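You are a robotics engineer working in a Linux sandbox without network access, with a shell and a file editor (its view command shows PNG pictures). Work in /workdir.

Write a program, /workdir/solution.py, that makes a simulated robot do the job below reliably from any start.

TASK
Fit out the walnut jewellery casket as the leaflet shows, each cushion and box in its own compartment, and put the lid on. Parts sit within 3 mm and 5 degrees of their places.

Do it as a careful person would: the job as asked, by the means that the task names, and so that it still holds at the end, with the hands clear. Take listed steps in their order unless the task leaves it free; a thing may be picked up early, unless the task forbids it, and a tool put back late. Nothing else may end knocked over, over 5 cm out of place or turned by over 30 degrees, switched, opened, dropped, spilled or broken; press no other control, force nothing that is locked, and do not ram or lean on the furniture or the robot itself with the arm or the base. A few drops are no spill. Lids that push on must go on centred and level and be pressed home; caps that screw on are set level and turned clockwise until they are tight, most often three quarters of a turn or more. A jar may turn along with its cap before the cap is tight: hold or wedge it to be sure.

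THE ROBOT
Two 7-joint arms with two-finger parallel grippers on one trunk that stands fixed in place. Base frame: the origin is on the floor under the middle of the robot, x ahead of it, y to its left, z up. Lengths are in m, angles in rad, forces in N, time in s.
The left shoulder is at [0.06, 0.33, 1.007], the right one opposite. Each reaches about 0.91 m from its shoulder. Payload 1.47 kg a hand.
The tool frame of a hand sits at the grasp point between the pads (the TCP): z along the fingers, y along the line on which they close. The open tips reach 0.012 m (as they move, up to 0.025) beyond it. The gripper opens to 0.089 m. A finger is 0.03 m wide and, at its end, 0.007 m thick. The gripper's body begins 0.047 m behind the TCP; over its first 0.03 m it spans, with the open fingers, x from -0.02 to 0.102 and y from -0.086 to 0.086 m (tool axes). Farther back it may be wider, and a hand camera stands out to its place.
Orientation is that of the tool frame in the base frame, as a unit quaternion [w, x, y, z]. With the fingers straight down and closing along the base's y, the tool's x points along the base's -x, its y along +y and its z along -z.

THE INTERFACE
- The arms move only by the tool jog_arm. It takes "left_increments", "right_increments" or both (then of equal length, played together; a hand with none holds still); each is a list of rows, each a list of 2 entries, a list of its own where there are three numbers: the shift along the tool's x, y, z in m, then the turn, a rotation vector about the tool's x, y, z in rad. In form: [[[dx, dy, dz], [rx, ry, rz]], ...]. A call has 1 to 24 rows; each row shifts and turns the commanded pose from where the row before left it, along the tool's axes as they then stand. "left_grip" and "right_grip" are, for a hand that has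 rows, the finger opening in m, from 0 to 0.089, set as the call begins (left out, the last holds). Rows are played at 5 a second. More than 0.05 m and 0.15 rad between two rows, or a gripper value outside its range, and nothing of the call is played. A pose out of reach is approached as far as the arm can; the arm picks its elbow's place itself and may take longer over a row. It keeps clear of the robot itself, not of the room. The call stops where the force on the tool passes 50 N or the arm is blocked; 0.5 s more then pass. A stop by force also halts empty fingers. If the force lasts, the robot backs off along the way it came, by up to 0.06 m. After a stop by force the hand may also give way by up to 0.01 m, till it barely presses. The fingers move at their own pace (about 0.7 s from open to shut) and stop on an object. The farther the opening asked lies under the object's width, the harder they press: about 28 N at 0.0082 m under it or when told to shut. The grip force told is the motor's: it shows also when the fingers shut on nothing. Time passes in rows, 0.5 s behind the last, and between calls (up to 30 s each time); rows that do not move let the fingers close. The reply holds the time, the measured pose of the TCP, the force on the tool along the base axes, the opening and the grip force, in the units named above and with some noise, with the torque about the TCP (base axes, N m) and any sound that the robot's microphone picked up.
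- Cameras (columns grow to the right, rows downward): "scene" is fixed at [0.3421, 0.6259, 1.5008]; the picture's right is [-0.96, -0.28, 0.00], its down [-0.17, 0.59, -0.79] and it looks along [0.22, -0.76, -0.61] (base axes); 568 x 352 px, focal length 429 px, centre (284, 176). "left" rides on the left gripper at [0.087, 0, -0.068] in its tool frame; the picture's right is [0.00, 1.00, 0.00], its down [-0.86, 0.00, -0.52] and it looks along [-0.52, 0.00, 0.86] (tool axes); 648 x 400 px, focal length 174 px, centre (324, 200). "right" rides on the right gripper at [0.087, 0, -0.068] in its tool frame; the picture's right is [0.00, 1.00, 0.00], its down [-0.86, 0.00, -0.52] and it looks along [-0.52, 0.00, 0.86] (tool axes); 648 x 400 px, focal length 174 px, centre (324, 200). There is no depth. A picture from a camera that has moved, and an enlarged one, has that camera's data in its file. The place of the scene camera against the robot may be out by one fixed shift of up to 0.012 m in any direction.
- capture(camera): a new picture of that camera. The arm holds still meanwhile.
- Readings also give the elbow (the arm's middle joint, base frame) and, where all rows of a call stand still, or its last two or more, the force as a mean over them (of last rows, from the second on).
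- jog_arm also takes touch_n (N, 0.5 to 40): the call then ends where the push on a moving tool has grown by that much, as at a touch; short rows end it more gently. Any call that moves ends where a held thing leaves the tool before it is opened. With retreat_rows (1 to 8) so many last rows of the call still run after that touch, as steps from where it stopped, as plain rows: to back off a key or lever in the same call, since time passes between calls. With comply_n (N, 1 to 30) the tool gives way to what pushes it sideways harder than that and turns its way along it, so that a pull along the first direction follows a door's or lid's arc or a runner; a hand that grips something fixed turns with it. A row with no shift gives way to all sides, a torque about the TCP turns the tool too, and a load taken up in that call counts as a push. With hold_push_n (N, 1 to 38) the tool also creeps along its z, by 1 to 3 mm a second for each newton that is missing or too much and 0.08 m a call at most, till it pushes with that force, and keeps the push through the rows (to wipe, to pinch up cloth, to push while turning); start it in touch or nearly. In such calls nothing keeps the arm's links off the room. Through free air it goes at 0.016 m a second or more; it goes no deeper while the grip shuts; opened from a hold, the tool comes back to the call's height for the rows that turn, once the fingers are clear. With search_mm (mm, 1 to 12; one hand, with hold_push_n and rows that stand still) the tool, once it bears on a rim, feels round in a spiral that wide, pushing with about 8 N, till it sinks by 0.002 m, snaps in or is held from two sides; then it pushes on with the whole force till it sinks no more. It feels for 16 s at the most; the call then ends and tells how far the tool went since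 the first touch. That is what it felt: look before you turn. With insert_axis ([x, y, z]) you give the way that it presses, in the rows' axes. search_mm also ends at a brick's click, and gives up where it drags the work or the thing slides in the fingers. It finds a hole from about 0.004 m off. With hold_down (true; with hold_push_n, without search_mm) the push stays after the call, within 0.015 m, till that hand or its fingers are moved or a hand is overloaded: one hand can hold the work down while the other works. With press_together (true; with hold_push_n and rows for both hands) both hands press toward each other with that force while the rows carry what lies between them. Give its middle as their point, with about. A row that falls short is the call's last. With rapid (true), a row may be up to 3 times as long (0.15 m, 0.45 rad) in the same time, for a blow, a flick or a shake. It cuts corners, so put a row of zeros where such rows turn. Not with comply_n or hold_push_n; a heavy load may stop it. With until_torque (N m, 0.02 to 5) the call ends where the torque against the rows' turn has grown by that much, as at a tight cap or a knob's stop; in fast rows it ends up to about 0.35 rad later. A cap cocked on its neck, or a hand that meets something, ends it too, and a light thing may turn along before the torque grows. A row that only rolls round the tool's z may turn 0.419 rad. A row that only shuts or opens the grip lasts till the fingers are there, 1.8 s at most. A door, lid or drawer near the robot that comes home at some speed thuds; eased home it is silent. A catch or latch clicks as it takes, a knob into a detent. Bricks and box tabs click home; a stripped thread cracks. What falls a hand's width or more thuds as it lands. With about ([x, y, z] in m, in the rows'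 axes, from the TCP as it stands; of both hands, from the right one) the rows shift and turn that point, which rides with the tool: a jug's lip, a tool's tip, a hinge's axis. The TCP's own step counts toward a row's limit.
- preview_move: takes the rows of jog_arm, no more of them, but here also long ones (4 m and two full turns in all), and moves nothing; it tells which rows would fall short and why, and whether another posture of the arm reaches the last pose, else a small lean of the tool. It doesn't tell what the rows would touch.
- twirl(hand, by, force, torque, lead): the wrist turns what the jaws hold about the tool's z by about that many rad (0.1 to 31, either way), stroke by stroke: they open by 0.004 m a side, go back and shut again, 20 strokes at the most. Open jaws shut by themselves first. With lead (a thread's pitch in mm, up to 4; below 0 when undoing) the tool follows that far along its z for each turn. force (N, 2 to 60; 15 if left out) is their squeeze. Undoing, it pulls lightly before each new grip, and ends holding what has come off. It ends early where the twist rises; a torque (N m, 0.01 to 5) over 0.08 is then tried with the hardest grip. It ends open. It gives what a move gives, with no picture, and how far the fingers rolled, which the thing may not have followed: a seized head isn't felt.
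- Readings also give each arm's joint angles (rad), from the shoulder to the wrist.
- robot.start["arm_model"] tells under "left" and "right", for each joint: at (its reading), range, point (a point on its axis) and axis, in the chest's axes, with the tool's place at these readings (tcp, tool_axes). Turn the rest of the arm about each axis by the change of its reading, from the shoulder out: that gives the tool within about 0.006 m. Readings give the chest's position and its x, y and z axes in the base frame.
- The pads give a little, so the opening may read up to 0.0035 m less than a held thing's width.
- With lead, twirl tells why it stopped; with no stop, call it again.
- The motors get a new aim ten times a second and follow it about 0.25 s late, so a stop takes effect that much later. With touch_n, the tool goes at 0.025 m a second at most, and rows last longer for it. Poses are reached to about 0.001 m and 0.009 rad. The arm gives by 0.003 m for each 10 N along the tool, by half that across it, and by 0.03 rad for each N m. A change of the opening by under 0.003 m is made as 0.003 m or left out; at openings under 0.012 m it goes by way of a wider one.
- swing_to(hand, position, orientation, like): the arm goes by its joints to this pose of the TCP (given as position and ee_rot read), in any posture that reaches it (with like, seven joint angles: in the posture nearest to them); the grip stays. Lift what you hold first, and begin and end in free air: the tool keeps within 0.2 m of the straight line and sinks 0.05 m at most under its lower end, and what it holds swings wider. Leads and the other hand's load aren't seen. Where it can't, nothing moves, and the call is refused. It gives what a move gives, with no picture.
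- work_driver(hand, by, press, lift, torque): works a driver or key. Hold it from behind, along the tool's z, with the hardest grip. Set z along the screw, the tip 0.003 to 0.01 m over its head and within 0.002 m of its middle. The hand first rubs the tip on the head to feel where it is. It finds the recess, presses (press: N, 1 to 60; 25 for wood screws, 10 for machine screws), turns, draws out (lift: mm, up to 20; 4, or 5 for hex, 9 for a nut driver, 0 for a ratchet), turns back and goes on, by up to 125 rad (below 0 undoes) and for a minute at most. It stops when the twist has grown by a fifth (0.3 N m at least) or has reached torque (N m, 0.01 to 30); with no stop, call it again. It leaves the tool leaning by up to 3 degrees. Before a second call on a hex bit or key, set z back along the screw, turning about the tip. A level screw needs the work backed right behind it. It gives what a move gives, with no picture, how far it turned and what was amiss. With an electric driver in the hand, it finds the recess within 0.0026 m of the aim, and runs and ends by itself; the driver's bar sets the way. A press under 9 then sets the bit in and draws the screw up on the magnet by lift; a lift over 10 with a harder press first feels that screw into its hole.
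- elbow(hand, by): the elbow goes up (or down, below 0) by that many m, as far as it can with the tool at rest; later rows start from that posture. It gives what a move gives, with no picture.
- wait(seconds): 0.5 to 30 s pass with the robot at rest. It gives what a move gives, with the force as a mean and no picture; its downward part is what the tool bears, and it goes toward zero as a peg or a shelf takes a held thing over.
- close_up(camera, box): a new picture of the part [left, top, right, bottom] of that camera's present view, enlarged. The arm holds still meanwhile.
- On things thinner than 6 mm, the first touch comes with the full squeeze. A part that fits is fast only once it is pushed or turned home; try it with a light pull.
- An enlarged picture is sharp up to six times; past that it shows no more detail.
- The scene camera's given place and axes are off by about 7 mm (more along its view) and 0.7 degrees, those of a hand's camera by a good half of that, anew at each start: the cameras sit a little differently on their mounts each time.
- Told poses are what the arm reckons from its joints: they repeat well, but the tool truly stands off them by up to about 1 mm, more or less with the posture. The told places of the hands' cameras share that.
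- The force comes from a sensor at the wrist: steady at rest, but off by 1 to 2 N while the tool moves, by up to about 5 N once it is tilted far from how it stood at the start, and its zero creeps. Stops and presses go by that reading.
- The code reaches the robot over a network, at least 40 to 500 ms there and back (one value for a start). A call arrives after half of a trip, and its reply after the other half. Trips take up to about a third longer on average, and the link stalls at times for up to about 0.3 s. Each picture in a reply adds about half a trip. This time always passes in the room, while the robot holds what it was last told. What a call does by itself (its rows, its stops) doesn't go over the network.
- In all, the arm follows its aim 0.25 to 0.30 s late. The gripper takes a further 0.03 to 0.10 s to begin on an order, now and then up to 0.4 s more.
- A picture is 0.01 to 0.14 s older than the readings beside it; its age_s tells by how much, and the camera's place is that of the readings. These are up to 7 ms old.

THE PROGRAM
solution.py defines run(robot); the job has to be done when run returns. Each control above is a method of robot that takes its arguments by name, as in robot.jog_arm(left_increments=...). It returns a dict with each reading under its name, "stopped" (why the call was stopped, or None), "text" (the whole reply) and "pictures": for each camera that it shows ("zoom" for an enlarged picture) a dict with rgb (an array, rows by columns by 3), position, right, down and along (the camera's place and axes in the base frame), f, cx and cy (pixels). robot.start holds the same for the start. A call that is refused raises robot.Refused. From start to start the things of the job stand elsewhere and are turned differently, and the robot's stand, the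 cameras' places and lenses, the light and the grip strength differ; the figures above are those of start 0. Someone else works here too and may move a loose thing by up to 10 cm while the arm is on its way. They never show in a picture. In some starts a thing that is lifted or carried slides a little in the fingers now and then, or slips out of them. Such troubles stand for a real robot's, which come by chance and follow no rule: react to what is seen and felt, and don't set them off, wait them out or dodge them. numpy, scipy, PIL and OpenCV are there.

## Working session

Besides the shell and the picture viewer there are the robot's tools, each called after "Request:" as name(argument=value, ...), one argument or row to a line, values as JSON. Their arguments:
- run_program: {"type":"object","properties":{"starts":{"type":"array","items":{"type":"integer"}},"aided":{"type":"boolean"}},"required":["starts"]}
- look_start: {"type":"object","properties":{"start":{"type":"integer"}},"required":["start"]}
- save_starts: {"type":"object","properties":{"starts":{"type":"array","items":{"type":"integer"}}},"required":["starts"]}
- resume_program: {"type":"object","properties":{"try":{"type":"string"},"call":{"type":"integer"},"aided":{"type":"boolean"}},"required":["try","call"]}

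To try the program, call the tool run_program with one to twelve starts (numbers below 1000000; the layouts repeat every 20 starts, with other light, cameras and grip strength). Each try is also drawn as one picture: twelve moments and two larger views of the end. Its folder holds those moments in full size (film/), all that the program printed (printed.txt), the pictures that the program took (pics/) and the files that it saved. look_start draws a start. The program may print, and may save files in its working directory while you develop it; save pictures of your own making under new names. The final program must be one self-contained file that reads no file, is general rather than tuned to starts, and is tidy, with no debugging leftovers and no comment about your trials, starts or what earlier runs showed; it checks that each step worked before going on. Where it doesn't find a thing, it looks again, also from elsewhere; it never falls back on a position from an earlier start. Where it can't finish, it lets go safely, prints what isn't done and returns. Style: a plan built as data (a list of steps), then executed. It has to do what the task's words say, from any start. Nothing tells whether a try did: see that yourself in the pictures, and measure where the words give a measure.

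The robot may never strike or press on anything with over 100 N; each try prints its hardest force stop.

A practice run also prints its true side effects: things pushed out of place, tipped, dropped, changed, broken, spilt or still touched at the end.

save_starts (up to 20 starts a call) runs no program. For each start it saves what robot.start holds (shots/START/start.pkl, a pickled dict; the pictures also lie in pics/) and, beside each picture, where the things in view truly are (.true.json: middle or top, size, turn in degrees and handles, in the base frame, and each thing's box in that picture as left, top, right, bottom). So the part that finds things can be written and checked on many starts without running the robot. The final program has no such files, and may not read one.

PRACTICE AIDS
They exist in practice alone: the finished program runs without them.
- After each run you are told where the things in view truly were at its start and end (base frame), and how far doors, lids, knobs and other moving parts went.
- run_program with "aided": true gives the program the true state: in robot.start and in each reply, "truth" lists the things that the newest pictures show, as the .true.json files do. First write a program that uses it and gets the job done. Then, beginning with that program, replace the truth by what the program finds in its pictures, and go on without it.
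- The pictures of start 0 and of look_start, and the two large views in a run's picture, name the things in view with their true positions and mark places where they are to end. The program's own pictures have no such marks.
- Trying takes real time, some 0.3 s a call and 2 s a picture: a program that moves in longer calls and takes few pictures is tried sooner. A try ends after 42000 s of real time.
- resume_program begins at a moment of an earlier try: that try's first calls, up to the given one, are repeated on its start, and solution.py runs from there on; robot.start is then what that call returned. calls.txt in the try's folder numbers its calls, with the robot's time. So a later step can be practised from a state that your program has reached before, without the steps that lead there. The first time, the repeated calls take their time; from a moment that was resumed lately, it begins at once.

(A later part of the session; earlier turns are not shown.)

Request:
run_program(
  starts=[1,6,10,14],
)

```text
start 1: the program ran to its end; ended at 1173 s after 722 calls; force stops 0; side effects: none; picture: runs/012_start1/film.png
truly, at the start (base frame, m): long divider middle [0.699, -0.208, 0.853], turned -89.0 degrees; short divider middle [0.646, -0.174, 0.853], turned -89.0 degrees; short divider middle [0.591, -0.176, 0.853], turned -89.0 degrees; short divider middle [0.536, -0.177, 0.853], turned -89.0 degrees; ring cushion middle [0.538, -0.282, 0.853], turned -89.0 degrees; ring cushion middle [0.656, -0.365, 0.853], turned -43.0 degrees; ring cushion middle [0.628, -0.28, 0.853], turned -89.0 degrees; ring cushion middle [0.571, -0.398, 0.85], turned 11.0 degrees; enamel earring box middle [0.514, 0.362, 0.854], turned -156.0 degrees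; enamel earring box middle [0.507, 0.258, 0.854], turned 56.0 degrees; enamel earring box middle [0.517, 0.143, 0.854], turned 1.0 degrees; glazed casket lid middle [0.632, 0.3, 0.856], turned -89.0 degrees; walnut jewellery casket middle [0.627, 0.045, 0.86], turned -89.0 degrees; casket work board middle [0.603, 0.015, 0.837], turned -89.0 degrees
truly, at the end (base frame, m): long divider middle [0.627, 0.046, 0.859], turned -88.0 degrees; short divider middle [0.629, -0.004, 0.859], turned -179.0 degrees; short divider middle [0.626, 0.096, 0.859], turned -179.0 degrees; short divider middle [0.627, 0.045, 0.859], turned -179.0 degrees; ring cushion middle [0.595, 0.12, 0.859], turned -88.0 degrees; ring cushion middle [0.657, 0.122, 0.859], turned -88.0 degrees; ring cushion middle [0.598, -0.029, 0.859], turned -89.0 degrees; ring cushion middle [0.66, -0.028, 0.859], turned 91.0 degrees; enamel earring box middle [0.659, 0.073, 0.86], turned 91.0 degrees; enamel earring box middle [0.66, 0.021, 0.86], turned -89.0 degrees; enamel earring box middle [0.597, 0.07, 0.86], turned -89.0 degrees; glazed casket lid middle [0.607, 0.254, 0.856], turned 1.0 degrees; rose face cloth middle [0.624, -0.603, 0.829], its own corners [[0.738, -0.736, 0.829], [0.758, -0.498, 0.829], [0.517, -0.476, 0.829], [0.498, -0.714, 0.829]], 100% lying open
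truly, parts that move: wide middle drawer slides from 0 (shut) to 240 (open) mm: 0 at the start, 0 to 0 on the way, 0 at the end; roller drawer slides from 0 (shut) to 240 (open) mm: 0 at the start, 0 to 0 on the way, 0 at the end; curling wand switch turns from 0 (shut) to 50 (open) degrees: -0 at the start, -0 to -0 on the way, -0 at the end
lid, on the rim: the lid does not show in the fingers
lid, on the rim: no lid was found
lid, on the rim: no lid was found
lid, on the rim: no lid was found
lid, on the rim: no lid was found
lid, on the rim: no lid was found
Stopped: gave up after 6 tries. Not done: lid, on the rim

start 6: the program ran to its end; ended at 1224 s after 759 calls; force stops 0; side effects: none; picture: runs/012_start6/film.png
truly, at the start (base frame, m): long divider middle [0.716, -0.125, 0.845], turned -85.0 degrees; short divider middle [0.661, -0.095, 0.845], turned -85.0 degrees; short divider middle [0.607, -0.1, 0.845], turned -85.0 degrees; short divider middle [0.552, -0.105, 0.845], turned -85.0 degrees; ring cushion middle [0.561, -0.21, 0.845], turned -85.0 degrees; ring cushion middle [0.733, -0.297, 0.845], turned 110.0 degrees; ring cushion middle [0.768, -0.179, 0.839], turned -178.0 degrees; ring cushion middle [0.645, -0.28, 0.845], turned -165.0 degrees; enamel earring box middle [0.483, 0.493, 0.842], turned -77.0 degrees; enamel earring box middle [0.503, 0.307, 0.846], turned 5.0 degrees; enamel earring box middle [0.512, 0.213, 0.846], turned 5.0 degrees; glazed casket lid middle [0.616, 0.378, 0.848], turned -85.0 degrees; walnut jewellery casket middle [0.628, 0.123, 0.852], turned -85.0 degrees; casket work board middle [0.606, 0.091, 0.829], turned -85.0 degrees
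truly, at the end (base frame, m): long divider middle [0.63, 0.123, 0.851], turned -85.0 degrees; short divider middle [0.634, 0.074, 0.851], turned -175.0 degrees; short divider middle [0.625, 0.172, 0.851], turned 5.0 degrees; short divider middle [0.63, 0.124, 0.851], turned -175.0 degrees; ring cushion middle [0.654, 0.201, 0.851], turned -85.0 degrees; ring cushion middle [0.591, 0.195, 0.851], turned 96.0 degrees; ring cushion middle [0.606, 0.045, 0.851], turned -85.0 degrees; ring cushion middle [0.667, 0.052, 0.851], turned -85.0 degrees; enamel earring box middle [0.658, 0.151, 0.852], turned -85.0 degrees; enamel earring box middle [0.663, 0.101, 0.852], turned -85.0 degrees; enamel earring box middle [0.597, 0.145, 0.852], turned -85.0 degrees; glazed casket lid middle [0.595, 0.332, 0.848], turned 5.0 degrees; rose face cloth middle [0.669, -0.525, 0.821], its own corners [[0.791, -0.649, 0.821], [0.795, -0.41, 0.821], [0.554, -0.404, 0.821], [0.55, -0.643, 0.821]], 100% lying open
truly, parts that move: wide middle drawer slides from 0 (shut) to 240 (open) mm: 0 at the start, 0 to 0 on the way, 0 at the end; curling wand switch turns from 0 (shut) to 50 (open) degrees: -0 at the start, -0 to -0 on the way, -0 at the end; clip drawer slides from 0 (shut) to 240 (open) mm: 0 at the start, 0 to 0 on the way, 0 at the end
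lid, on the rim: the lid does not show in the fingers
lid, on the rim: the lid does not show in the fingers
lid, on the rim: the lid does not show in the fingers
lid, on the rim: the lid does not show in the fingers
lid, on the rim: the lid does not show in the fingers
lid, on the rim: the lid does not show in the fingers
Stopped: gave up after 6 tries. Not done: lid, on the rim

start 10: the program ran to its end; ended at 1446 s after 787 calls; force stops 0; side effects: none; picture: runs/012_start10/film.png
truly, at the start (base frame, m): long divider middle [0.754, -0.19, 0.839], turned -96.0 degrees; short divider middle [0.706, -0.15, 0.839], turned -96.0 degrees; short divider middle [0.651, -0.145, 0.839], turned -96.0 degrees; short divider middle [0.596, -0.139, 0.839], turned -96.0 degrees; ring cushion middle [0.586, -0.244, 0.839], turned -96.0 degrees; ring cushion middle [0.674, -0.341, 0.839], turned 69.0 degrees; ring cushion middle [0.676, -0.262, 0.839], turned -96.0 degrees; ring cushion middle [0.579, -0.315, 0.839], turned -96.0 degrees; enamel earring box middle [0.639, 0.448, 0.839], turned 16.0 degrees; enamel earring box middle [0.618, 0.264, 0.839], turned -58.0 degrees; enamel earring box middle [0.618, 0.18, 0.839], turned -6.0 degrees; glazed casket lid middle [0.751, 0.323, 0.842], turned -96.0 degrees
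truly, at the end (base frame, m): long divider middle [0.716, 0.07, 0.845], turned -96.0 degrees; short divider middle [0.721, 0.119, 0.845], turned -6.0 degrees; short divider middle [0.716, 0.07, 0.845], turned -6.0 degrees; short divider middle [0.71, 0.02, 0.845], turned -6.0 degrees; ring cushion middle [0.754, 0.142, 0.845], turned -96.0 degrees; ring cushion middle [0.691, 0.148, 0.845], turned 84.0 degrees; ring cushion middle [0.739, -0.008, 0.845], turned -96.0 degrees; ring cushion middle [0.677, -0.001, 0.845], turned -96.0 degrees; enamel earring box middle [0.749, 0.091, 0.845], turned 85.0 degrees; enamel earring box middle [0.745, 0.042, 0.845], turned -95.0 degrees; enamel earring box middle [0.687, 0.097, 0.845], turned -96.0 degrees; glazed casket lid middle [0.668, 0.285, 0.842], turned -6.0 degrees; rose face cloth middle [0.632, -0.573, 0.815], its own corners [[0.728, -0.719, 0.815], [0.777, -0.485, 0.815], [0.541, -0.433, 0.815], [0.492, -0.667, 0.815]], 100% lying open
truly, parts that move: wide middle drawer slides from 0 (shut) to 240 (open) mm: 0 at the start, 0 to 0 on the way, 0 at the end; curling wand switch turns from 0 (shut) to 50 (open) degrees: -0 at the start, -0 to -0 on the way, -0 at the end; roller drawer slides from 0 (shut) to 240 (open) mm: 0 at the start, 0 to 0 on the way, 0 at the end
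short divider, right slots: the short divider does not show in the fingers
short divider, middle slots: the short divider does not show in the fingers
short divider, left slots: the short divider does not show in the fingers
red cushion, back left: the red cushion is not where it was
lid, on the rim: the lid does not show in the fingers
lid, on the rim: the lid does not show in the fingers
lid, on the rim: the lid does not show in the fingers
lid, on the rim: the lid does not show in the fingers
lid, on the rim: the left arm was stopped: stopped in row 6 (left hand): the held thing left the too
lid, on the rim: the lid does not show in the fingers
Stopped: gave up after 6 tries. Not done: lid, on the rim

start 14: the program ran to its end; ended at 1255 s after 1002 calls; force stops 0; side effects: none; picture: runs/012_start14/film.png
truly, at the start (base frame, m): long divider middle [0.679, -0.194, 0.849], turned -95.0 degrees; short divider middle [0.63, -0.155, 0.849], turned -95.0 degrees; short divider middle [0.576, -0.15, 0.849], turned -95.0 degrees; short divider middle [0.521, -0.146, 0.849], turned -95.0 degrees; ring cushion middle [0.577, -0.359, 0.848], turned -7.0 degrees; ring cushion middle [0.667, -0.377, 0.846], turned 126.0 degrees; ring cushion middle [0.602, -0.258, 0.848], turned -95.0 degrees; ring cushion middle [0.516, -0.37, 0.844], turned 175.0 degrees; enamel earring box middle [0.548, 0.407, 0.849], turned 166.0 degrees; enamel earring box middle [0.588, 0.246, 0.849], turned -105.0 degrees; enamel earring box middle [0.536, 0.174, 0.849], turned -5.0 degrees; glazed casket lid middle [0.686, 0.401, 0.852], turned -100.0 degrees; walnut jewellery casket middle [0.634, 0.066, 0.856], turned -95.0 degrees; casket work board middle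 [0.608, 0.038, 0.832], turned -95.0 degrees
truly, at the end (base frame, m): long divider middle [0.635, 0.066, 0.855], turned -95.0 degrees; short divider middle [0.609, -0.082, 0.849], turned 175.0 degrees; short divider middle [0.632, 0.017, 0.855], turned 175.0 degrees; short divider middle [0.527, 0.046, 0.849], turned -95.0 degrees; ring cushion middle [0.577, -0.359, 0.848], turned -7.0 degrees; ring cushion middle [0.667, -0.378, 0.846], turned 125.0 degrees; ring cushion middle [0.602, -0.258, 0.848], turned -95.0 degrees; ring cushion middle [0.516, -0.371, 0.844], turned 175.0 degrees; enamel earring box middle [0.548, 0.407, 0.849], turned 166.0 degrees; enamel earring box middle [0.588, 0.246, 0.849], turned -105.0 degrees; enamel earring box middle [0.536, 0.174, 0.849], turned -5.0 degrees; glazed casket lid middle [0.686, 0.401, 0.852], turned -100.0 degrees; rose face cloth middle [0.564, -0.579, 0.824], its own corners [[0.664, -0.723, 0.825], [0.708, -0.488, 0.825], [0.471, -0.441, 0.825], [0.427, -0.676, 0.825]], 100% lying open
truly, parts that move: wide middle drawer slides from 0 (shut) to 240 (open) mm: 0 at the start, 0 to 0 on the way, 0 at the end; hair dryer switch turns from 0 (shut) to 50 (open) degrees: -0 at the start, -0 to -0 on the way, -0 at the end; curling wand switch turns from 0 (shut) to 50 (open) degrees: -0 at the start, -0 to -0 on the way, -0 at the end; roller drawer slides from 0 (shut) to 240 (open) mm: 0 at the start, 0 to 0 on the way, 0 at the end
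short divider, right slots: the short divider does not sit in its place
short divider, right slots: the short divider does not go in
short divider, right slots: the short divider does not go in
short divider, right slots: the short divider does not go in
short divider, right slots: the short divider does not go in
short divider, right slots: the short divider does not go in
Stopped: gave up after 6 tries. Not done: short divider, right slots; short divider, middle slots; s
```

```bash
cd /workdir && ls && cat build.sh && wc -l src/*.py && cat src/geo.py src/parts.py
```

```text
__pycache__
base.py
build.sh
cal.pkl
exp.py
f_casket.py
f_casket_m.py
f_fin.py
f_parts.py
f_parts2.py
lib.py
mont.py
pics
rel.py
runs
shapefit.py
shots
solution.py
src
start0
t1.py
t2.py
t3.py
t4.py
t5.py
t6.py
t7.py
v
#!/bin/bash
# build.sh [dev]
cd /workdir; python - "$1" <<'P'
import sys
mods='geo parts view fit arm bench grasp job'.split()+(['dev','trace'] if sys.argv[1]=='dev' else [])
open('solution.py','w').write('\n\n\n'.join(open(f'src/{m}.py').read().strip() for m in mods)+'\n')
P
python -m py_compile solution.py && wc -l solution.py
  161 src/arm.py
  203 src/bench.py
   19 src/dev.py
  175 src/fit.py
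   95 src/geo.py
  111 src/grasp.py
  372 src/job.py
  207 src/parts.py
   63 src/trace.py
   55 src/view.py
 1461 total
import functools
import itertools
from dataclasses import dataclass, field

import cv2
import numpy as np
from scipy.ndimage import gaussian_filter1d
from scipy.optimize import least_squares
from scipy.spatial.transform import Rotation

MM = 0.001
DEG = np.pi / 180
UP = np.array([0.0, 0.0, 1.0])
UNITS = np.array([MM, MM, MM, DEG, DEG, DEG])


# --------------------------------------------------------------------------
# Rigid frames, as 4 x 4 matrices
# --------------------------------------------------------------------------

def rot(vector):
    return Rotation.from_rotvec(vector).as_matrix()


def rotvec(matrix):
    return Rotation.from_matrix(matrix).as_rotvec()


def frame(position=(0, 0, 0), rotation=None):
    result = np.eye(4)
    result[:3, 3] = position
    if rotation is not None:
        result[:3, :3] = rotation
    return result


def flat(position, yaw=0.0):
    return frame(position, rot(UP * yaw))


def inv(pose):
    return frame(-pose[:3, :3].T @ pose[:3, 3], pose[:3, :3].T)


def apply(pose, points):
    return np.asarray(points) @ pose[:3, :3].T + pose[:3, 3]


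def shifted(pose, offset):
    return frame(offset) @ pose


def from_twist(twist):
    return frame(twist[:3], rot(twist[3:]))


def to_twist(pose):
    return np.r_[pose[:3, 3], rotvec(pose[:3, :3])]


def yaw_of(pose):
    return np.arctan2(pose[1, 0], pose[0, 0])


def tilt_of(pose):
    return np.arccos(np.clip(pose[2, 2], -1, 1))


def wrap(angle, period=2 * np.pi):
    return (angle + period / 2) % period - period / 2


def hand_rotation(heading, lean):
    """Fingers down, camera towards `heading`, wrist leaning back by `lean`."""
    return rot(UP * heading) @ rot([0, -lean, 0]) @ np.diag([1.0, -1.0, -1.0])


def block(x, y, z):
    """Corners of a box that is given by three ranges in mm."""
    return np.array(list(itertools.product(x, y, z)), float) * MM


def lathe(rings, sides=20):
    """A convex solid round z, from (radius, height) pairs in mm."""
    turn = np.arange(sides) * 2 * np.pi / sides
    return np.vstack([np.c_[r * np.cos(turn), r * np.sin(turn), np.full(sides, z)]
                      for r, z in rings]) * MM


def skin_points(corners, spacing):
    """Points all over the surface of a block, at most `spacing` mm apart."""
    low, high = corners.min(axis=0), corners.max(axis=0)
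    lines = [np.linspace(a, b, int((b - a) / MM / spacing) + 2) for a, b in zip(low, high)]
    points = np.stack(np.meshgrid(*lines), axis=-1).reshape(-1, 3)
    return points[((points == low) | (points == high)).any(axis=1)]
# --------------------------------------------------------------------------
# Shapes and colours. Measures are in mm, from the middle of a thing's foot.
# The casket's x runs away from the robot, its y to the robot's left.
# --------------------------------------------------------------------------

class Solid:
    """A box in space, for questions of clearance and of what hides what."""

    def __init__(self, corners, pose=None):
        low, high = corners.min(axis=0), corners.max(axis=0)
        self.half = (high - low) / 2
        self.to_own = frame(-(high + low) / 2) @ (np.eye(4) if pose is None else inv(pose))

    def distance(self, points):
        beyond = np.abs(apply(self.to_own, points)) - self.half
        return np.linalg.norm(np.maximum(beyond, 0), axis=-1) + np.minimum(beyond.max(axis=-1), 0)


def hidden(points, solids, eye):
    """Which points have a solid between them and the eye."""
    frames = np.array([solid.to_own for solid in solids]).reshape(-1, 4, 4)
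    half = np.array([solid.half for solid in solids]).reshape(-1, 3, 1) - 0.2 * MM
    origin = (frames @ np.r_[eye, 1])[:, :3, None]
    pace = 1 / (frames[:, :3, :3] @ (points - eye).T + 1e-12)
    middle, span = -origin * pace, half * np.abs(pace)
    enter, leave = (middle - span).max(axis=1), (middle + span).min(axis=1)
    return ((enter < leave) & (enter < 1) & (leave > 0)).any(axis=0)


def clearance(points, solids):
    """The least distance from any of the points to any of the solids, up to 5 cm."""
    middle = points.mean(axis=0)
    radius = np.linalg.norm(points - middle, axis=1).max()
    return min([0.05] + [solid.distance(points).min() for solid in solids
                         if solid.distance(middle) < radius + 0.05])


# A tone is a weighted sum of the logarithms of red, green and blue. It is
# higher on the thing that it is made for than on what lies round that thing.
BRIGHT = (0, 1, 0)
DARK = (0, -1, 0)
MAPLE = (1, 0, -1)
WALNUT = (1, -1.5, 0)
BRASS = (0, 0, -1)
RED = (0.7, -1, 0.3)
BLUE = (-0.3, -0.7, 1)
TEAL = (-1, 0.3, 0.7)
YELLOW = (0.2, 1, -1)
WHITE = (-0.3, 0, 1.3)


@dataclass
class Patch:
    """Convex bodies whose joint outline shows in a picture, by any one of the tones."""
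    bodies: list
    tones: list
    contrast: float = 0.15
    fill: list = field(default_factory=list)        # alike in tone, but not outlined
    screens: list = field(default_factory=list)     # own boxes that may hide the outline


@dataclass
class Colour:
    """Ranges of hue (in degrees), saturation and value."""
    hue: tuple
    saturation: tuple
    value: tuple = (0.12, 2)

    def likeness(self, rgb):
        """For each pixel, from 0 to 1."""
        def within(level, low, high, soft):
            return np.clip(0.5 + np.minimum(level - low, high - level) / soft, 0, 1)

        hue, saturation, value = cv2.split(cv2.cvtColor(rgb / 255, cv2.COLOR_RGB2HSV))
        hue = wrap(hue - np.mean(self.hue), 360) + np.mean(self.hue)
        pale = within(saturation, -1, 0.13, 0.06)
        return np.float32(np.maximum(within(hue, *self.hue, 8), pale)
                          * within(saturation, *self.saturation, 0.1) * within(value, *self.value, 0.1))


@dataclass(eq=False)
class Kind:
    name: str
    form: str
    patches: list
    face: list          # the blocks that show from above, all at one height
    bulk: list          # the blocks that it takes up
    colour: Colour

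    @property
    def corners(self):
        return np.vstack(self.bulk)

    def skin(self):
        return np.vstack([skin_points(corners, 5) for corners in self.bulk])


RIM, FLOOR, DIVIDER_HEIGHT, BOARD_THICKNESS = 44, 6, 30, 12
BOARD = block((-140, 90), (-430, 370), (-BOARD_THICKNESS, 0))


def ring(outer, inner, z):
    """The four bars of a rectangular frame, from its outer and inner half sizes."""
    return ([block((s * inner[0], s * outer[0]), (-outer[1], outer[1]), z) for s in (-1, 1)]
            + [block((-outer[0], outer[0]), (s * inner[1], s * outer[1]), z) for s in (-1, 1)])


def slab(half_x, half_y, *heights):
    return block((-half_x, half_x), (-half_y, half_y), heights)


def make_casket():
    def lining(wall, end, slots):
        cuts = [-end] + [at + s * 3.1 for at in slots for s in (-1, 1)] + [end]
        return [np.vstack([block((s * wall, s * (wall - 4)), (a, b), (FLOOR, RIM - 1.5)),
                           block((s * wall, s * (wall - 2.5)),
                                 (a + 1.5 * (a > -end), b - 1.5 * (b < end)), (RIM,))])
                for s in (-1, 1) for a, b in zip(cuts[::2], cuts[1::2])]

    panels = lining(64, 101.5, (-50, 0, 50)) + [p[:, [1, 0, 2]] for p in lining(101.5, 64, (0,))]
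    cream = Patch(panels, [BRIGHT], 0.25, [slab(64, 101.5, FLOOR)], ring((71, 108.5), (64, 101.5), (0, RIM)))
    return Kind("casket", "casket", [cream, Patch([slab(64, 101.5, RIM)], [BRIGHT], 0.25)], [slab(64, 101.5, RIM)],
                ring((71, 108.5), (60, 97.5), (0, RIM)) + [slab(71, 108.5, 0, FLOOR)],
                Colour((31, 100), (-1, 0.62), (0.2, 2)))


def make_divider(name, half, notches, web):
    """A divider runs along its x; `web` is the height range that its notches leave."""
    cuts = [-half] + [at + s * 3.2 for at in notches for s in (-1, 1)] + [half]
    spans = list(zip(cuts[::2], cuts[1::2]))
    bodies = [block(span, (-2.5, 2.5), (0, 30)) for span in spans] + [slab(half, 2.5, *web)]
    top = [block(span, (-2.5, 2.5), (30,)) for span in (spans if web[0] == 0 else [(-half, half)])]
    return Kind(name, "divider", [Patch(bodies, [BRIGHT, MAPLE], 0.06), Patch(top, [BRIGHT, MAPLE], 0.06)],
                top, [slab(half, 2.5, 0, 30)], Colour((32, 70), (0.05, 0.68), (0.2, 2)))


def make_cushion(name, tone, colour):
    roll = lathe([(7.25, -21.5), (9.25, -19.5), (9.25, 19.5), (7.25, 21.5)], 24)[:, [0, 2, 1]]
    bodies = [np.vstack([slab(27.75, 21.5, 1.5, 21), slab(26.25, 20, 0)])]
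    bodies += [roll + np.array([x, 0, 20.25]) * MM for x in (-18.5, 0, 18.5)]
    return Kind(name, "cushion", [Patch(bodies, [tone], 0.2)], [slab(27.75, 21.5, 20)],
                [slab(27.75, 21.5, 0, 29.5)], colour)


def make_box(name, tone, colour):
    top = np.vstack([slab(27.75, 21.5, 17), slab(23.75, 17.5, 19.5)])
    body = np.vstack([top, slab(27.75, 21.5, 1.8), slab(26, 19.7, 0)])
    knob = lathe([(6.4, 19.5), (6.4, 29.3), (5.2, 30.5)])
    patches = [Patch([body], [tone], 0.15, [knob]), Patch([top], [BRIGHT], 0.08, [knob]), Patch([knob], [BRASS], 0.2)]
    return Kind(name, "box", patches, [slab(27.75, 21.5, 17)],
                [slab(27.75, 21.5, 0, 19.5), slab(6.4, 6.4, 0, 30.5)], colour)


def make_lid():
    bars = ring((71, 108.5), (56, 93.5), (6, 13)) + [slab(56, 7, 8, 13)]
    lip = ring((58.5, 96), (55.5, 93), (0, 6))
    knob = slab(11, 11, 13, 36)
    return Kind("lid", "lid", [Patch(bars + lip, [WALNUT], 0.25, screens=[knob])],
                ring((71, 108.5), (56, 93.5), (12,)) + [slab(56, 7, 12)],
                [slab(71, 108.5, 0, 13), knob], Colour((0, 36), (0.42, 2), (0, 0.54)))


CASKET = make_casket()
LONG_DIVIDER = make_divider("long divider", 101, (-50, 0, 50), (0, 15))
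SHORT_DIVIDER = make_divider("short divider", 63.5, (0,), (15.5, 30))
RED_CUSHION = make_cushion("red cushion", RED, Colour((-15, 11), (0.5, 2)))
BLUE_CUSHION = make_cushion("blue cushion", BLUE, Colour((205, 250), (0.33, 2)))
TEAL_BOX = make_box("teal box", TEAL, Colour((163, 200), (0.42, 2), (0.25, 2)))
YELLOW_BOX = make_box("yellow box", YELLOW, Colour((42, 68), (0.5, 2), (0.35, 2)))
WHITE_BOX = make_box("white box", WHITE, Colour((-200, 200), (-1, 0.24), (0.5, 2)))
LID = make_lid()
PAPER_WHITE = Colour((-200, 200), (-1, 0.26), (0.3, 2))
MAT_GREEN = Colour((85, 160), (0.18, 0.5))


def finger_patch(gap):
    """The two fingers as the hand's camera sees them, in the tool frame."""
    inner, tip = gap / MM / 2 + 0.1, tip_length(gap) / MM

    def plate(half, y, back, front, radius):
        arc = np.linspace(0, np.pi / 2, 5)
        rounded = [(s * (half - radius + radius * np.cos(a)), side, tip + front - radius + radius * np.sin(a))
                   for s in (-1, 1) for side in y for a in arc]
        return np.vstack([np.array(rounded) * MM, block((-half, half), y, (tip + back,))])

    bodies, links = [], []
    for s in (-1, 1):
        bodies += [plate(14.8, s * (inner + np.array([0, 2.0])), -38, -0.6, 3.0),
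                   plate(16.0, s * (inner + np.array([2.0, 6.9])), -42, 1.3, 5.1),
                   plate(7.8, s * (inner + np.array([6.9, 13.9])), -45, -8.4, 4.0)]
        links.append(block((-17, 17), (s * (inner - 1), s * (inner + 22)), (tip - 75, tip - 33)))
    return Patch(bodies, [DARK], 0.3, links)


def hand_blocks(gap):
    """Boxes round the fingers and round the rest of the hand, in the tool frame."""
    inner, tip = gap / MM / 2, tip_length(gap) / MM
    fingers = []
    rest = [block((-24, 24), (-52, 52), (-80, -47)), block((-40, 40), (-52, 52), (-200, -80)),
            block((-62, -30), (-17, 17), (-125, -73)), block((70, 105), (-25, 25), (-95, -50))]
    for s in (-1, 1):
        fingers += [block((-16, 16), (s * inner, s * (inner + 7.2)), (tip - 42, tip)),
                    block((-8, 8), (s * inner, s * (inner + 14.2)), (tip - 42, tip - 8))]
        rest += [block((-17, 17), (s * (inner + 3), s * (inner + 20)), (tip - 56, tip - 38)),
                 block((-17, 17), (s * (inner + 12), s * min(inner + 51, 87)), (-85, tip - 54))]
    return fingers, rest
```

```bash
cd /workdir && cat src/view.py src/fit.py src/arm.py
```

```text
# --------------------------------------------------------------------------
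# Pictures
# --------------------------------------------------------------------------

def evenly_exposed(rgb):
    """Scale a picture so that the green mat, if it shows, is always equally bright."""
    coarse = np.ascontiguousarray(rgb[::4, ::4])
    mat = coarse[MAT_GREEN.likeness(coarse) > 0.5, 1]
    return rgb * np.float32(np.clip(92 / np.percentile(mat, 70), 0.6, 1.4)) if len(mat) > 400 else rgb


class View:
    """A picture from a hand's camera, with the hand's pose and opening."""

    def __init__(self, picture, arm=None):
        self.rgb = np.asarray(picture["rgb"], np.float32)
        self.size = np.array(self.rgb.shape[1::-1])
        self.focal = picture["f"]
        self.centre = np.array([picture["cx"], picture["cy"]]) - 0.5
        axes = np.column_stack([picture["right"], picture["down"], picture["along"]])
        self.told = frame(picture["position"], Rotation.from_matrix(axes).as_matrix())
        if arm is not None:
            self.rgb = evenly_exposed(self.rgb * arm.balance)
            self.tool = self.told @ inv(arm.told_mount)
            self.pose = self.tool @ arm.mount
            self.gap = arm.gap
            fingers, rest = hand_blocks(arm.gap)
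            self.hand = [Solid(corners, self.tool) for corners in fingers + rest
                         if corners[:, 0].min() < 0]

    def pixels(self, in_camera):
        depth = np.maximum(in_camera[..., 2:], 0.005)
        return in_camera[..., :2] / depth * self.focal + self.centre

    def project(self, points):
        return self.pixels(apply(inv(self.pose), points))

    def shows(self, points, screens=()):
        """Which points are in the picture, with neither the hand nor a screen before them."""
        pixels = self.project(points)
        inside = np.all((pixels > 4) & (pixels < self.size - 5), axis=1)
        return inside & ~hidden(points, [*screens, *self.hand], self.pose[:3, 3])

    def colours(self, grid):
        pixels = np.float32(self.project(grid))
        return cv2.remap(cv2.GaussianBlur(self.rgb, (0, 0), 0.8), pixels[..., 0], pixels[..., 1],
                         cv2.INTER_LINEAR)

    def box_around(self, in_camera):
        """The part of the full picture, in its proportions, that holds these points."""
        pixels = np.clip(self.pixels(in_camera), 0, self.size)
        low, high = pixels.min(axis=0) - 6, pixels.max(axis=0) + 6
        span = self.size * np.clip(((high - low) / self.size).max(), 1 / 6, 1)
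        corner = np.clip((low + high - span) / 2, 0, self.size - span)
        return [int(round(value)) for value in (*corner, *(corner + span))]
# --------------------------------------------------------------------------
# Finding things: a template gives a rough place, the outline an exact one
# --------------------------------------------------------------------------

@dataclass
class Fit:
    pose: np.ndarray
    quality: float      # the share of the visible outline that lies on an edge, all four sides counting alike
    seen: float         # the share of the outline that is in sight


def outline(view, patch, pose, screens):
    """Points on a patch's outline (own frame), their normals in the picture, and which show."""
    to_camera = inv(view.pose) @ pose
    hulls, points, normals, owners = [], [], [], []
    for number, body in enumerate(patch.bodies + patch.fill):
        pixels = view.pixels(apply(to_camera, body))
        first = cv2.convexHull(np.float32(pixels), returnPoints=False)[:, 0]
        second = np.roll(first, -1)
        sides = pixels[second] - pixels[first]
        lengths = np.linalg.norm(sides, axis=1) + 1e-9
        outward = np.c_[sides[:, 1], -sides[:, 0]] / lengths[:, None]
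        hulls.append((outward, (outward * pixels[first]).sum(axis=1)))
        if number < len(patch.bodies):
            marks = np.r_[0, np.cumsum(lengths)]
            spacing = max(4.0, marks[-1] / 160)
            along = np.arange(min(spacing, marks[-1]) / 2, marks[-1], spacing)
            side = np.searchsorted(marks, along) - 1
            share = ((along - marks[side]) / lengths[side])[:, None]
            points.append(body[first[side]] * (1 - share) + body[second[side]] * share)
            normals.append(outward[side])
            owners.append(np.full(len(side), number))
    points, normals, owners = np.vstack(points), np.vstack(normals), np.concatenate(owners)
    pixels = view.pixels(apply(to_camera, points))
    free = np.ones(len(points), bool)
    for number, (outward, limit) in enumerate(hulls):
        free &= (((pixels + 2.5 * normals) @ outward.T - limit).max(axis=1) > 0) | (owners == number)
    screens = [*screens, *(Solid(own, pose) for own in patch.screens)]
    return points[free], normals[free], view.shows(apply(pose, points[free]), screens)


def side_of(points, extent):
    """The end (0 or 1) or flank (2 or 3) of a thing to which each of its points is nearest."""
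    inset = extent - np.abs(points)
    return np.where(inset[:, 0] < inset[:, 1] + 0.3 * MM, 0 + (points[:, 0] > 0), 2 + (points[:, 1] > 0))


def find_edges(view, patch, pixels, normals, reach):
    """Along each normal, the offset to the likeliest edge and whether it is a clear one."""
    offsets = np.arange(-np.ceil(reach) - 3, np.ceil(reach) + 3.1, 0.5)
    rgb = 0
    for aside in (-1.5, 0, 1.5):
        line = np.float32((pixels + aside * normals[:, ::-1] * [1, -1])[:, None]
                          + normals[:, None] * offsets[:, None])
        rgb = rgb + cv2.remap(view.rgb, line[..., 0], line[..., 1], cv2.INTER_LINEAR,
                              borderMode=cv2.BORDER_REPLICATE) / 3
    slope = np.linalg.norm(gaussian_filter1d(rgb, 1.6, axis=1, order=1), axis=2)
    tones = np.log(gaussian_filter1d(rgb, 1.0, axis=1) + 20) @ np.float32(patch.tones).T
    drop = (tones[:, :-8] - tones[:, 8:]).max(axis=2)
    before, here, after = slope[:, 3:-5], slope[:, 4:-4], slope[:, 5:-3]
    offsets = offsets[4:-4]
    merit = np.minimum(drop, 3 * patch.contrast) * np.exp(-(offsets / reach) ** 2)
    merit[(here < before) | (here <= after) | (drop < patch.contrast)] = 0
    best = np.arange(len(pixels)), merit.argmax(axis=1)
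    bend = np.minimum(before[best] - 2 * here[best] + after[best], -1e-6)
    return offsets[best[1]] + np.clip(0.25 * (before[best] - after[best]) / bend, -0.5, 0.5), merit[best] > 0


def fit_outline(views, patches, pose, spread, screens=(), reaches=(4, 2.5, 1.5, 1, 0.7), about=None):
    """Move a model until its outline lies on the edges in the pictures.

    `spread` is how far the pose may be off: three shifts in mm and three turns
    in degrees, in the frame `about`. `reaches` are the search widths in mm.
    """
    about = pose if about is None else about
    in_about = inv(about) @ pose
    spread = UNITS * spread
    extent = np.abs(np.vstack(patches[0].bodies)).max(axis=0)
    moved = about
    quality = seen = 0.0
    for reach in reaches:
        rows, misses, scales, qualities, sights = [], [], [], [], []
        for view in views:
            to_camera = inv(view.pose) @ moved
            good, tried, total = np.zeros(4), np.zeros(4), 0
            for patch in patches:
                points, normals, shown = outline(view, patch, moved @ in_about, screens)
                total += len(points)
                if shown.sum() < 3:
                    continue
                side = side_of(points[shown], extent)
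                points, normals = apply(in_about, points[shown]), normals[shown]
                in_camera = apply(to_camera, points)
                zoom = view.focal / np.maximum(in_camera[:, 2], 0.02)
                per_mm = np.median(zoom) * MM
                offset, clear = find_edges(view, patch, view.pixels(in_camera), normals, max(2.0, reach * per_mm))
                good += np.bincount(side, clear & (np.abs(offset) < max(1.2, 0.6 * per_mm)), 4)
                tried += np.bincount(side, minlength=4)
                lift = -(normals * in_camera[:, :2]).sum(axis=1) / np.maximum(in_camera[:, 2], 0.02)
                pull = (np.c_[normals, lift] * zoom[:, None]) @ to_camera[:3, :3]
                rows.append(np.c_[pull, np.cross(points, pull)][clear] * spread)
                misses.append(offset[clear])
                scales.append(np.full(clear.sum(), max(0.6, 0.35 * reach * per_mm)))
            sights.append(tried.sum() / max(total, 1))
            if sights[-1] > 0.2:
                qualities.append(np.average(good / np.maximum(tried, 1), weights=np.minimum(tried, 8)))
        if not qualities or sum(map(len, misses)) < 8:
            return Fit(pose, 0.0, max(sights))
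        quality, seen = min(qualities), max(sights)
        rows, misses, scales = np.vstack(rows), np.concatenate(misses), np.concatenate(scales)
        so_far = to_twist(inv(about) @ moved) / spread
        step = np.zeros(6)
        for _ in range(6):
            weight = 1 / (scales ** 2 + (misses - rows @ step) ** 2) / 6
            step = np.linalg.solve(rows.T @ (rows * weight[:, None]) + np.eye(6),
                                   rows.T @ (misses * weight) - so_far)
        moved = moved @ from_twist(step * spread)
    return Fit(moved @ in_about, quality, seen)


CELL = 2 * MM


@functools.lru_cache(maxsize=None)
def template(kind, degrees):
    """Weights that take the mean over a thing's face, less the mean just outside it."""
    band = 4 * MM if kind.form == "divider" else 6 * MM
    faces = [apply(flat((0, 0, 0), degrees * DEG), face)[:, :2] / CELL for face in kind.face]
    half = (np.abs(np.vstack(faces)).max(axis=0) + band / CELL + 2).astype(int)
    fine = np.zeros((2 * half[::-1] + 1) * 3, np.uint8)
    for face in faces:
        cv2.fillConvexPoly(fine, cv2.convexHull(np.int32(((face + half) * 3 + 1) * 16)), 1, shift=4)
    away = cv2.distanceTransform(1 - fine, cv2.DIST_L2, 3)
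    around = (away > 0) & (away < 3 * band / CELL)
    weights = np.float32(fine / fine.sum() - around / around.sum())
    return cv2.resize(weights, tuple(2 * half + 1), interpolation=cv2.INTER_AREA) * 9


def level_grid(area, height):
    low, high = area.min(axis=0), area.max(axis=0)
    xs, ys = np.meshgrid(np.arange(low[0], high[0], CELL), np.arange(low[1], high[1], CELL))
    return np.dstack([xs, ys, np.full(xs.shape, height)])


def rough_places(view, kind, base, area, count, screens=(), lookalikes=(), degrees=None):
    """The likeliest poses of a level thing in `area` of the frame `base`.

    What shows against the `lookalikes`, solids of the thing's own colour, is left out.
    """
    degrees = degrees or range(0, 180, 15 if kind.form in ("cushion", "box") else 3)
    grid = level_grid(area, kind.face[0][0, 2])
    points = apply(base, grid)
    likeness = kind.colour.likeness(view.colours(points))
    alike, eye = likeness > 0, view.pose[:3, 3]
    likeness[alike] *= view.shows(points[alike], screens) & ~hidden(2 * points[alike] - eye, lookalikes, eye)
    if likeness.sum() < 60:
        return []
    scores = np.array([cv2.filter2D(likeness, -1, template(kind, angle), borderType=cv2.BORDER_REPLICATE)
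                       for angle in degrees])
    best = scores.max(axis=0)
    poses = []
    while len(poses) < count and best.max() > 0.25:
        row, column = np.unravel_index(best.argmax(), best.shape)
        poses.append(base @ flat((*grid[row, column, :2], 0), degrees[scores[:, row, column].argmax()] * DEG))
        cv2.circle(best, (int(column), int(row)), 9 if kind.form == "divider" else 18, 0, -1)
    return poses


def colour_share(view, kind, pose, screens=()):
    """How much of the face at this pose has the kind's colour; None if it is out of sight."""
    shares = np.array(list(itertools.product(np.linspace(0.15, 0.85, 6), repeat=2)))
    points = apply(pose, np.vstack([face.min(axis=0) + np.ptp(face, axis=0) * np.c_[shares, shares[:, 0]]
                                    for face in kind.face]))
    points = points[view.shows(points, screens)]
    return kind.colour.likeness(view.colours(points[None])).mean() if len(points) >= 10 else None
# --------------------------------------------------------------------------
# One arm with its gripper and camera
# --------------------------------------------------------------------------

WRIST_BACK = 0.247      # from the TCP back to the level of the wrist centre
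WRIST_SIDE = 0.076      # from the tool's axis out to the wrist centre
WRIST_REACH = 0.640     # shoulder to wrist, a little short of a straight arm
UPPER_ARM, FOREARM, FOREARM_SKEW = 0.298, 0.351, 0.222
FULL_OPEN = 0.089
STILL = [[0.0, 0.0, 0.0], [0.0, 0.0, 0.0]]


class Trouble(Exception):
    """A step did not go as planned."""


def tip_length(gap):
    """How far the finger tips stand beyond the TCP; they swing on links."""
    return np.sqrt(0.055 ** 2 - (gap / 2 - 0.009) ** 2) - 0.0299


def heading_of(pose):
    return np.arctan2(pose[0, 1], -pose[1, 1])


class Arm:
    def __init__(self, robot, side):
        self.robot = robot
        self.side = side
        start = robot.start
        self.shoulder = np.add(start["chest position"], start["arm_model"][side]["point"][0])
        self.sign = np.sign(self.shoulder[1])
        self.parking = frame((0.34, 0.4 * self.sign, 1.08), hand_rotation(0, 10 * DEG))
        self._read(start)
        picture = start["pictures"][side]
        self.lens = View(picture)
        self.told_mount = inv(self.pose) @ self.lens.told
        self.mount = self.told_mount.copy()
        self.balance = np.ones(3, np.float32)

    def _read(self, reply):
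        side = self.side
        w, x, y, z = reply[side + "_ee_rot"]
        self.pose = frame(reply[side + "_position"], Rotation.from_quat([x, y, z, w]).as_matrix())
        self.force = np.array(reply[side + "_contact_force"])
        self.torque = np.array(reply[side + "_torque"])
        self.gap = reply[side + "_finger_gap"]
        self.squeeze = reply[side + "_finger_force"]
        self.roll = reply[side + "_joint angles"][6]
        self.stopped = reply["stopped"]

    def strain(self, pose):
        """How near a pose comes to the arm's limits: 0 is easy, over 1 is out of bounds."""
        axis = pose[:3, 2]
        line = pose[:3, 3] - WRIST_BACK * axis - self.shoulder
        across = line - (line @ axis) * axis
        wrist = line - WRIST_SIDE * across / np.linalg.norm(across)
        span = np.linalg.norm(wrist)
        droop = np.arccos(np.clip((FOREARM ** 2 + span ** 2 - UPPER_ARM ** 2) / (2 * FOREARM * span), -1, 1))
        pitch = np.arcsin(wrist[2] / span) - droop - FOREARM_SKEW
        bearing = np.arctan2(wrist[1], wrist[0])
        forearm = rot(UP * bearing) @ [np.cos(pitch), 0, np.sin(pitch)] @ pose[:3, :3]
        roll, bend = abs(np.arctan2(forearm[1], forearm[0])), np.arccos(forearm[2])
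        return max(0.0, 1 + (span - WRIST_REACH) / 0.04, 1 + (roll - 2.5) / 0.8,
                   1 + (abs(self.twist(pose)) - 2.5) / 0.8, 1 + (0.4 - bend) / 0.3)

    def outward(self, position):
        return np.arctan2(position[1] - self.shoulder[1], position[0] - self.shoulder[0])

    def twist(self, pose):
        """About how far the last joint stands from the middle of its range."""
        return wrap(heading_of(pose) - self.outward(pose[:3, 3] - WRIST_BACK * pose[:3, 2]))

    def _heading(self, pose):
        return self.outward(pose[:3, 3] - WRIST_BACK * pose[:3, 2]) + self.twist(pose)

    def between(self, start, end, step=0.03, turn=0.12):
        """Poses along a straight line, turning the way that the last joint allows."""
        first, last = self._heading(start), self._heading(end)
        lean = rot(-UP * first) @ start[:3, :3]
        change = rotvec(lean.T @ rot(-UP * last) @ end[:3, :3])
        shift = end[:3, 3] - start[:3, 3]
        count = int(max(np.linalg.norm(shift) / step,
                        (abs(last - first) + np.linalg.norm(change)) / turn)) + 1
        return [frame(start[:3, 3] + t * shift,
                      rot(UP * (first + t * (last - first))) @ lean @ rot(t * change))
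                for t in np.arange(1, count + 1) / count]

    def jog(self, rows, grip=None, **options):
        if grip is not None:
            options[self.side + "_grip"] = float(np.clip(grip, 0, FULL_OPEN))
        for first in range(0, len(rows), 24):
            options[self.side + "_increments"] = rows[first:first + 24]
            self._read(self.robot.jog_arm(**options))
            if self.stopped:
                return

    def _rows(self, poses, step, turn):
        rows, last = [], self.pose
        for goal in poses:
            for pose in self.between(last, goal, step, turn):
                twist = to_twist(inv(last) @ pose)
                rows.append([twist[:3].tolist(), twist[3:].tolist()])
                last = pose
        return rows

    def move(self, *poses, grip=None, step=0.03, turn=0.12):
        """Go through these poses in free air."""
        self.jog(self._rows(poses, step, turn) + [STILL] * 2, grip)
        if self.stopped:
            raise Trouble(f"the {self.side} arm was stopped: {self.stopped}")
        if np.linalg.norm(self.pose[:3, 3] - poses[-1][:3, 3]) > 0.006:
            raise Trouble(f"the {self.side} arm fell short of its aim")

    def settle(self, pose, within=0.3 * MM):
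        """Take out what is left of the position error after a move."""
        for _ in range(5):
            error = to_twist(inv(self.pose) @ pose)
            if np.linalg.norm(error[:3]) < within and np.linalg.norm(error[3:]) < within / 0.1:
                return
            self.jog([[(0.8 * error[:3]).tolist(), (0.8 * error[3:]).tolist()], STILL, STILL])

    def feel(self, pose, force, step=1 * MM):
        """Go slowly towards a pose. True if a touch ended the move."""
        self.jog(self._rows([pose], step, 0.02), touch_n=force)
        return bool(self.stopped)

        self.jog([STILL] * 4, opening)

    def rest(self):
        self._read(self.robot.wait(seconds=0.5))

    def unwind(self):
        """Go to the parking place, rolling the hand so that its camera faces outward."""
        model = self.robot.start["arm_model"][self.side]
        shift = (self.parking[:3, 3] - self.pose[:3, 3]) @ self.pose[:3, :3]
        self.jog([[(shift / 16).tolist(), STILL[1]]] * 16)
        angle = -self.roll * np.sign(np.dot(model["axis"][6], model["tool_axes"][2]))
        self.jog([[STILL[0], [0.0, 0.0, float(angle / 12)]]] * 12)
        self.move(self.parking)

    def aimed(self, eye, rotation):
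        """The pose of the tool that puts its camera at `eye`."""
        return frame(eye - rotation @ self.mount[:3, 3], rotation)

    def look(self, points=None):
        """A picture from the hand, enlarged to hold `points` if they are given."""
        if points is None:
            picture = self.robot.capture(camera=self.side)["pictures"][self.side]
        else:
            box = self.lens.box_around(apply(inv(self.pose @ self.mount), points))
            picture = self.robot.close_up(camera=self.side, box=box)["pictures"]["zoom"]
        return View(picture, self)

    def set_white_balance(self):
        """Take most of the colour cast out, by the white gripper body at the picture's foot."""
        rgb = self.look().rgb
        rows, columns = rgb.shape[:2]
        white = np.median(rgb[-rows // 8:, columns // 3:-columns // 3], axis=(0, 1))
        self.balance = self.balance * (white.max() / white) ** 0.7
```

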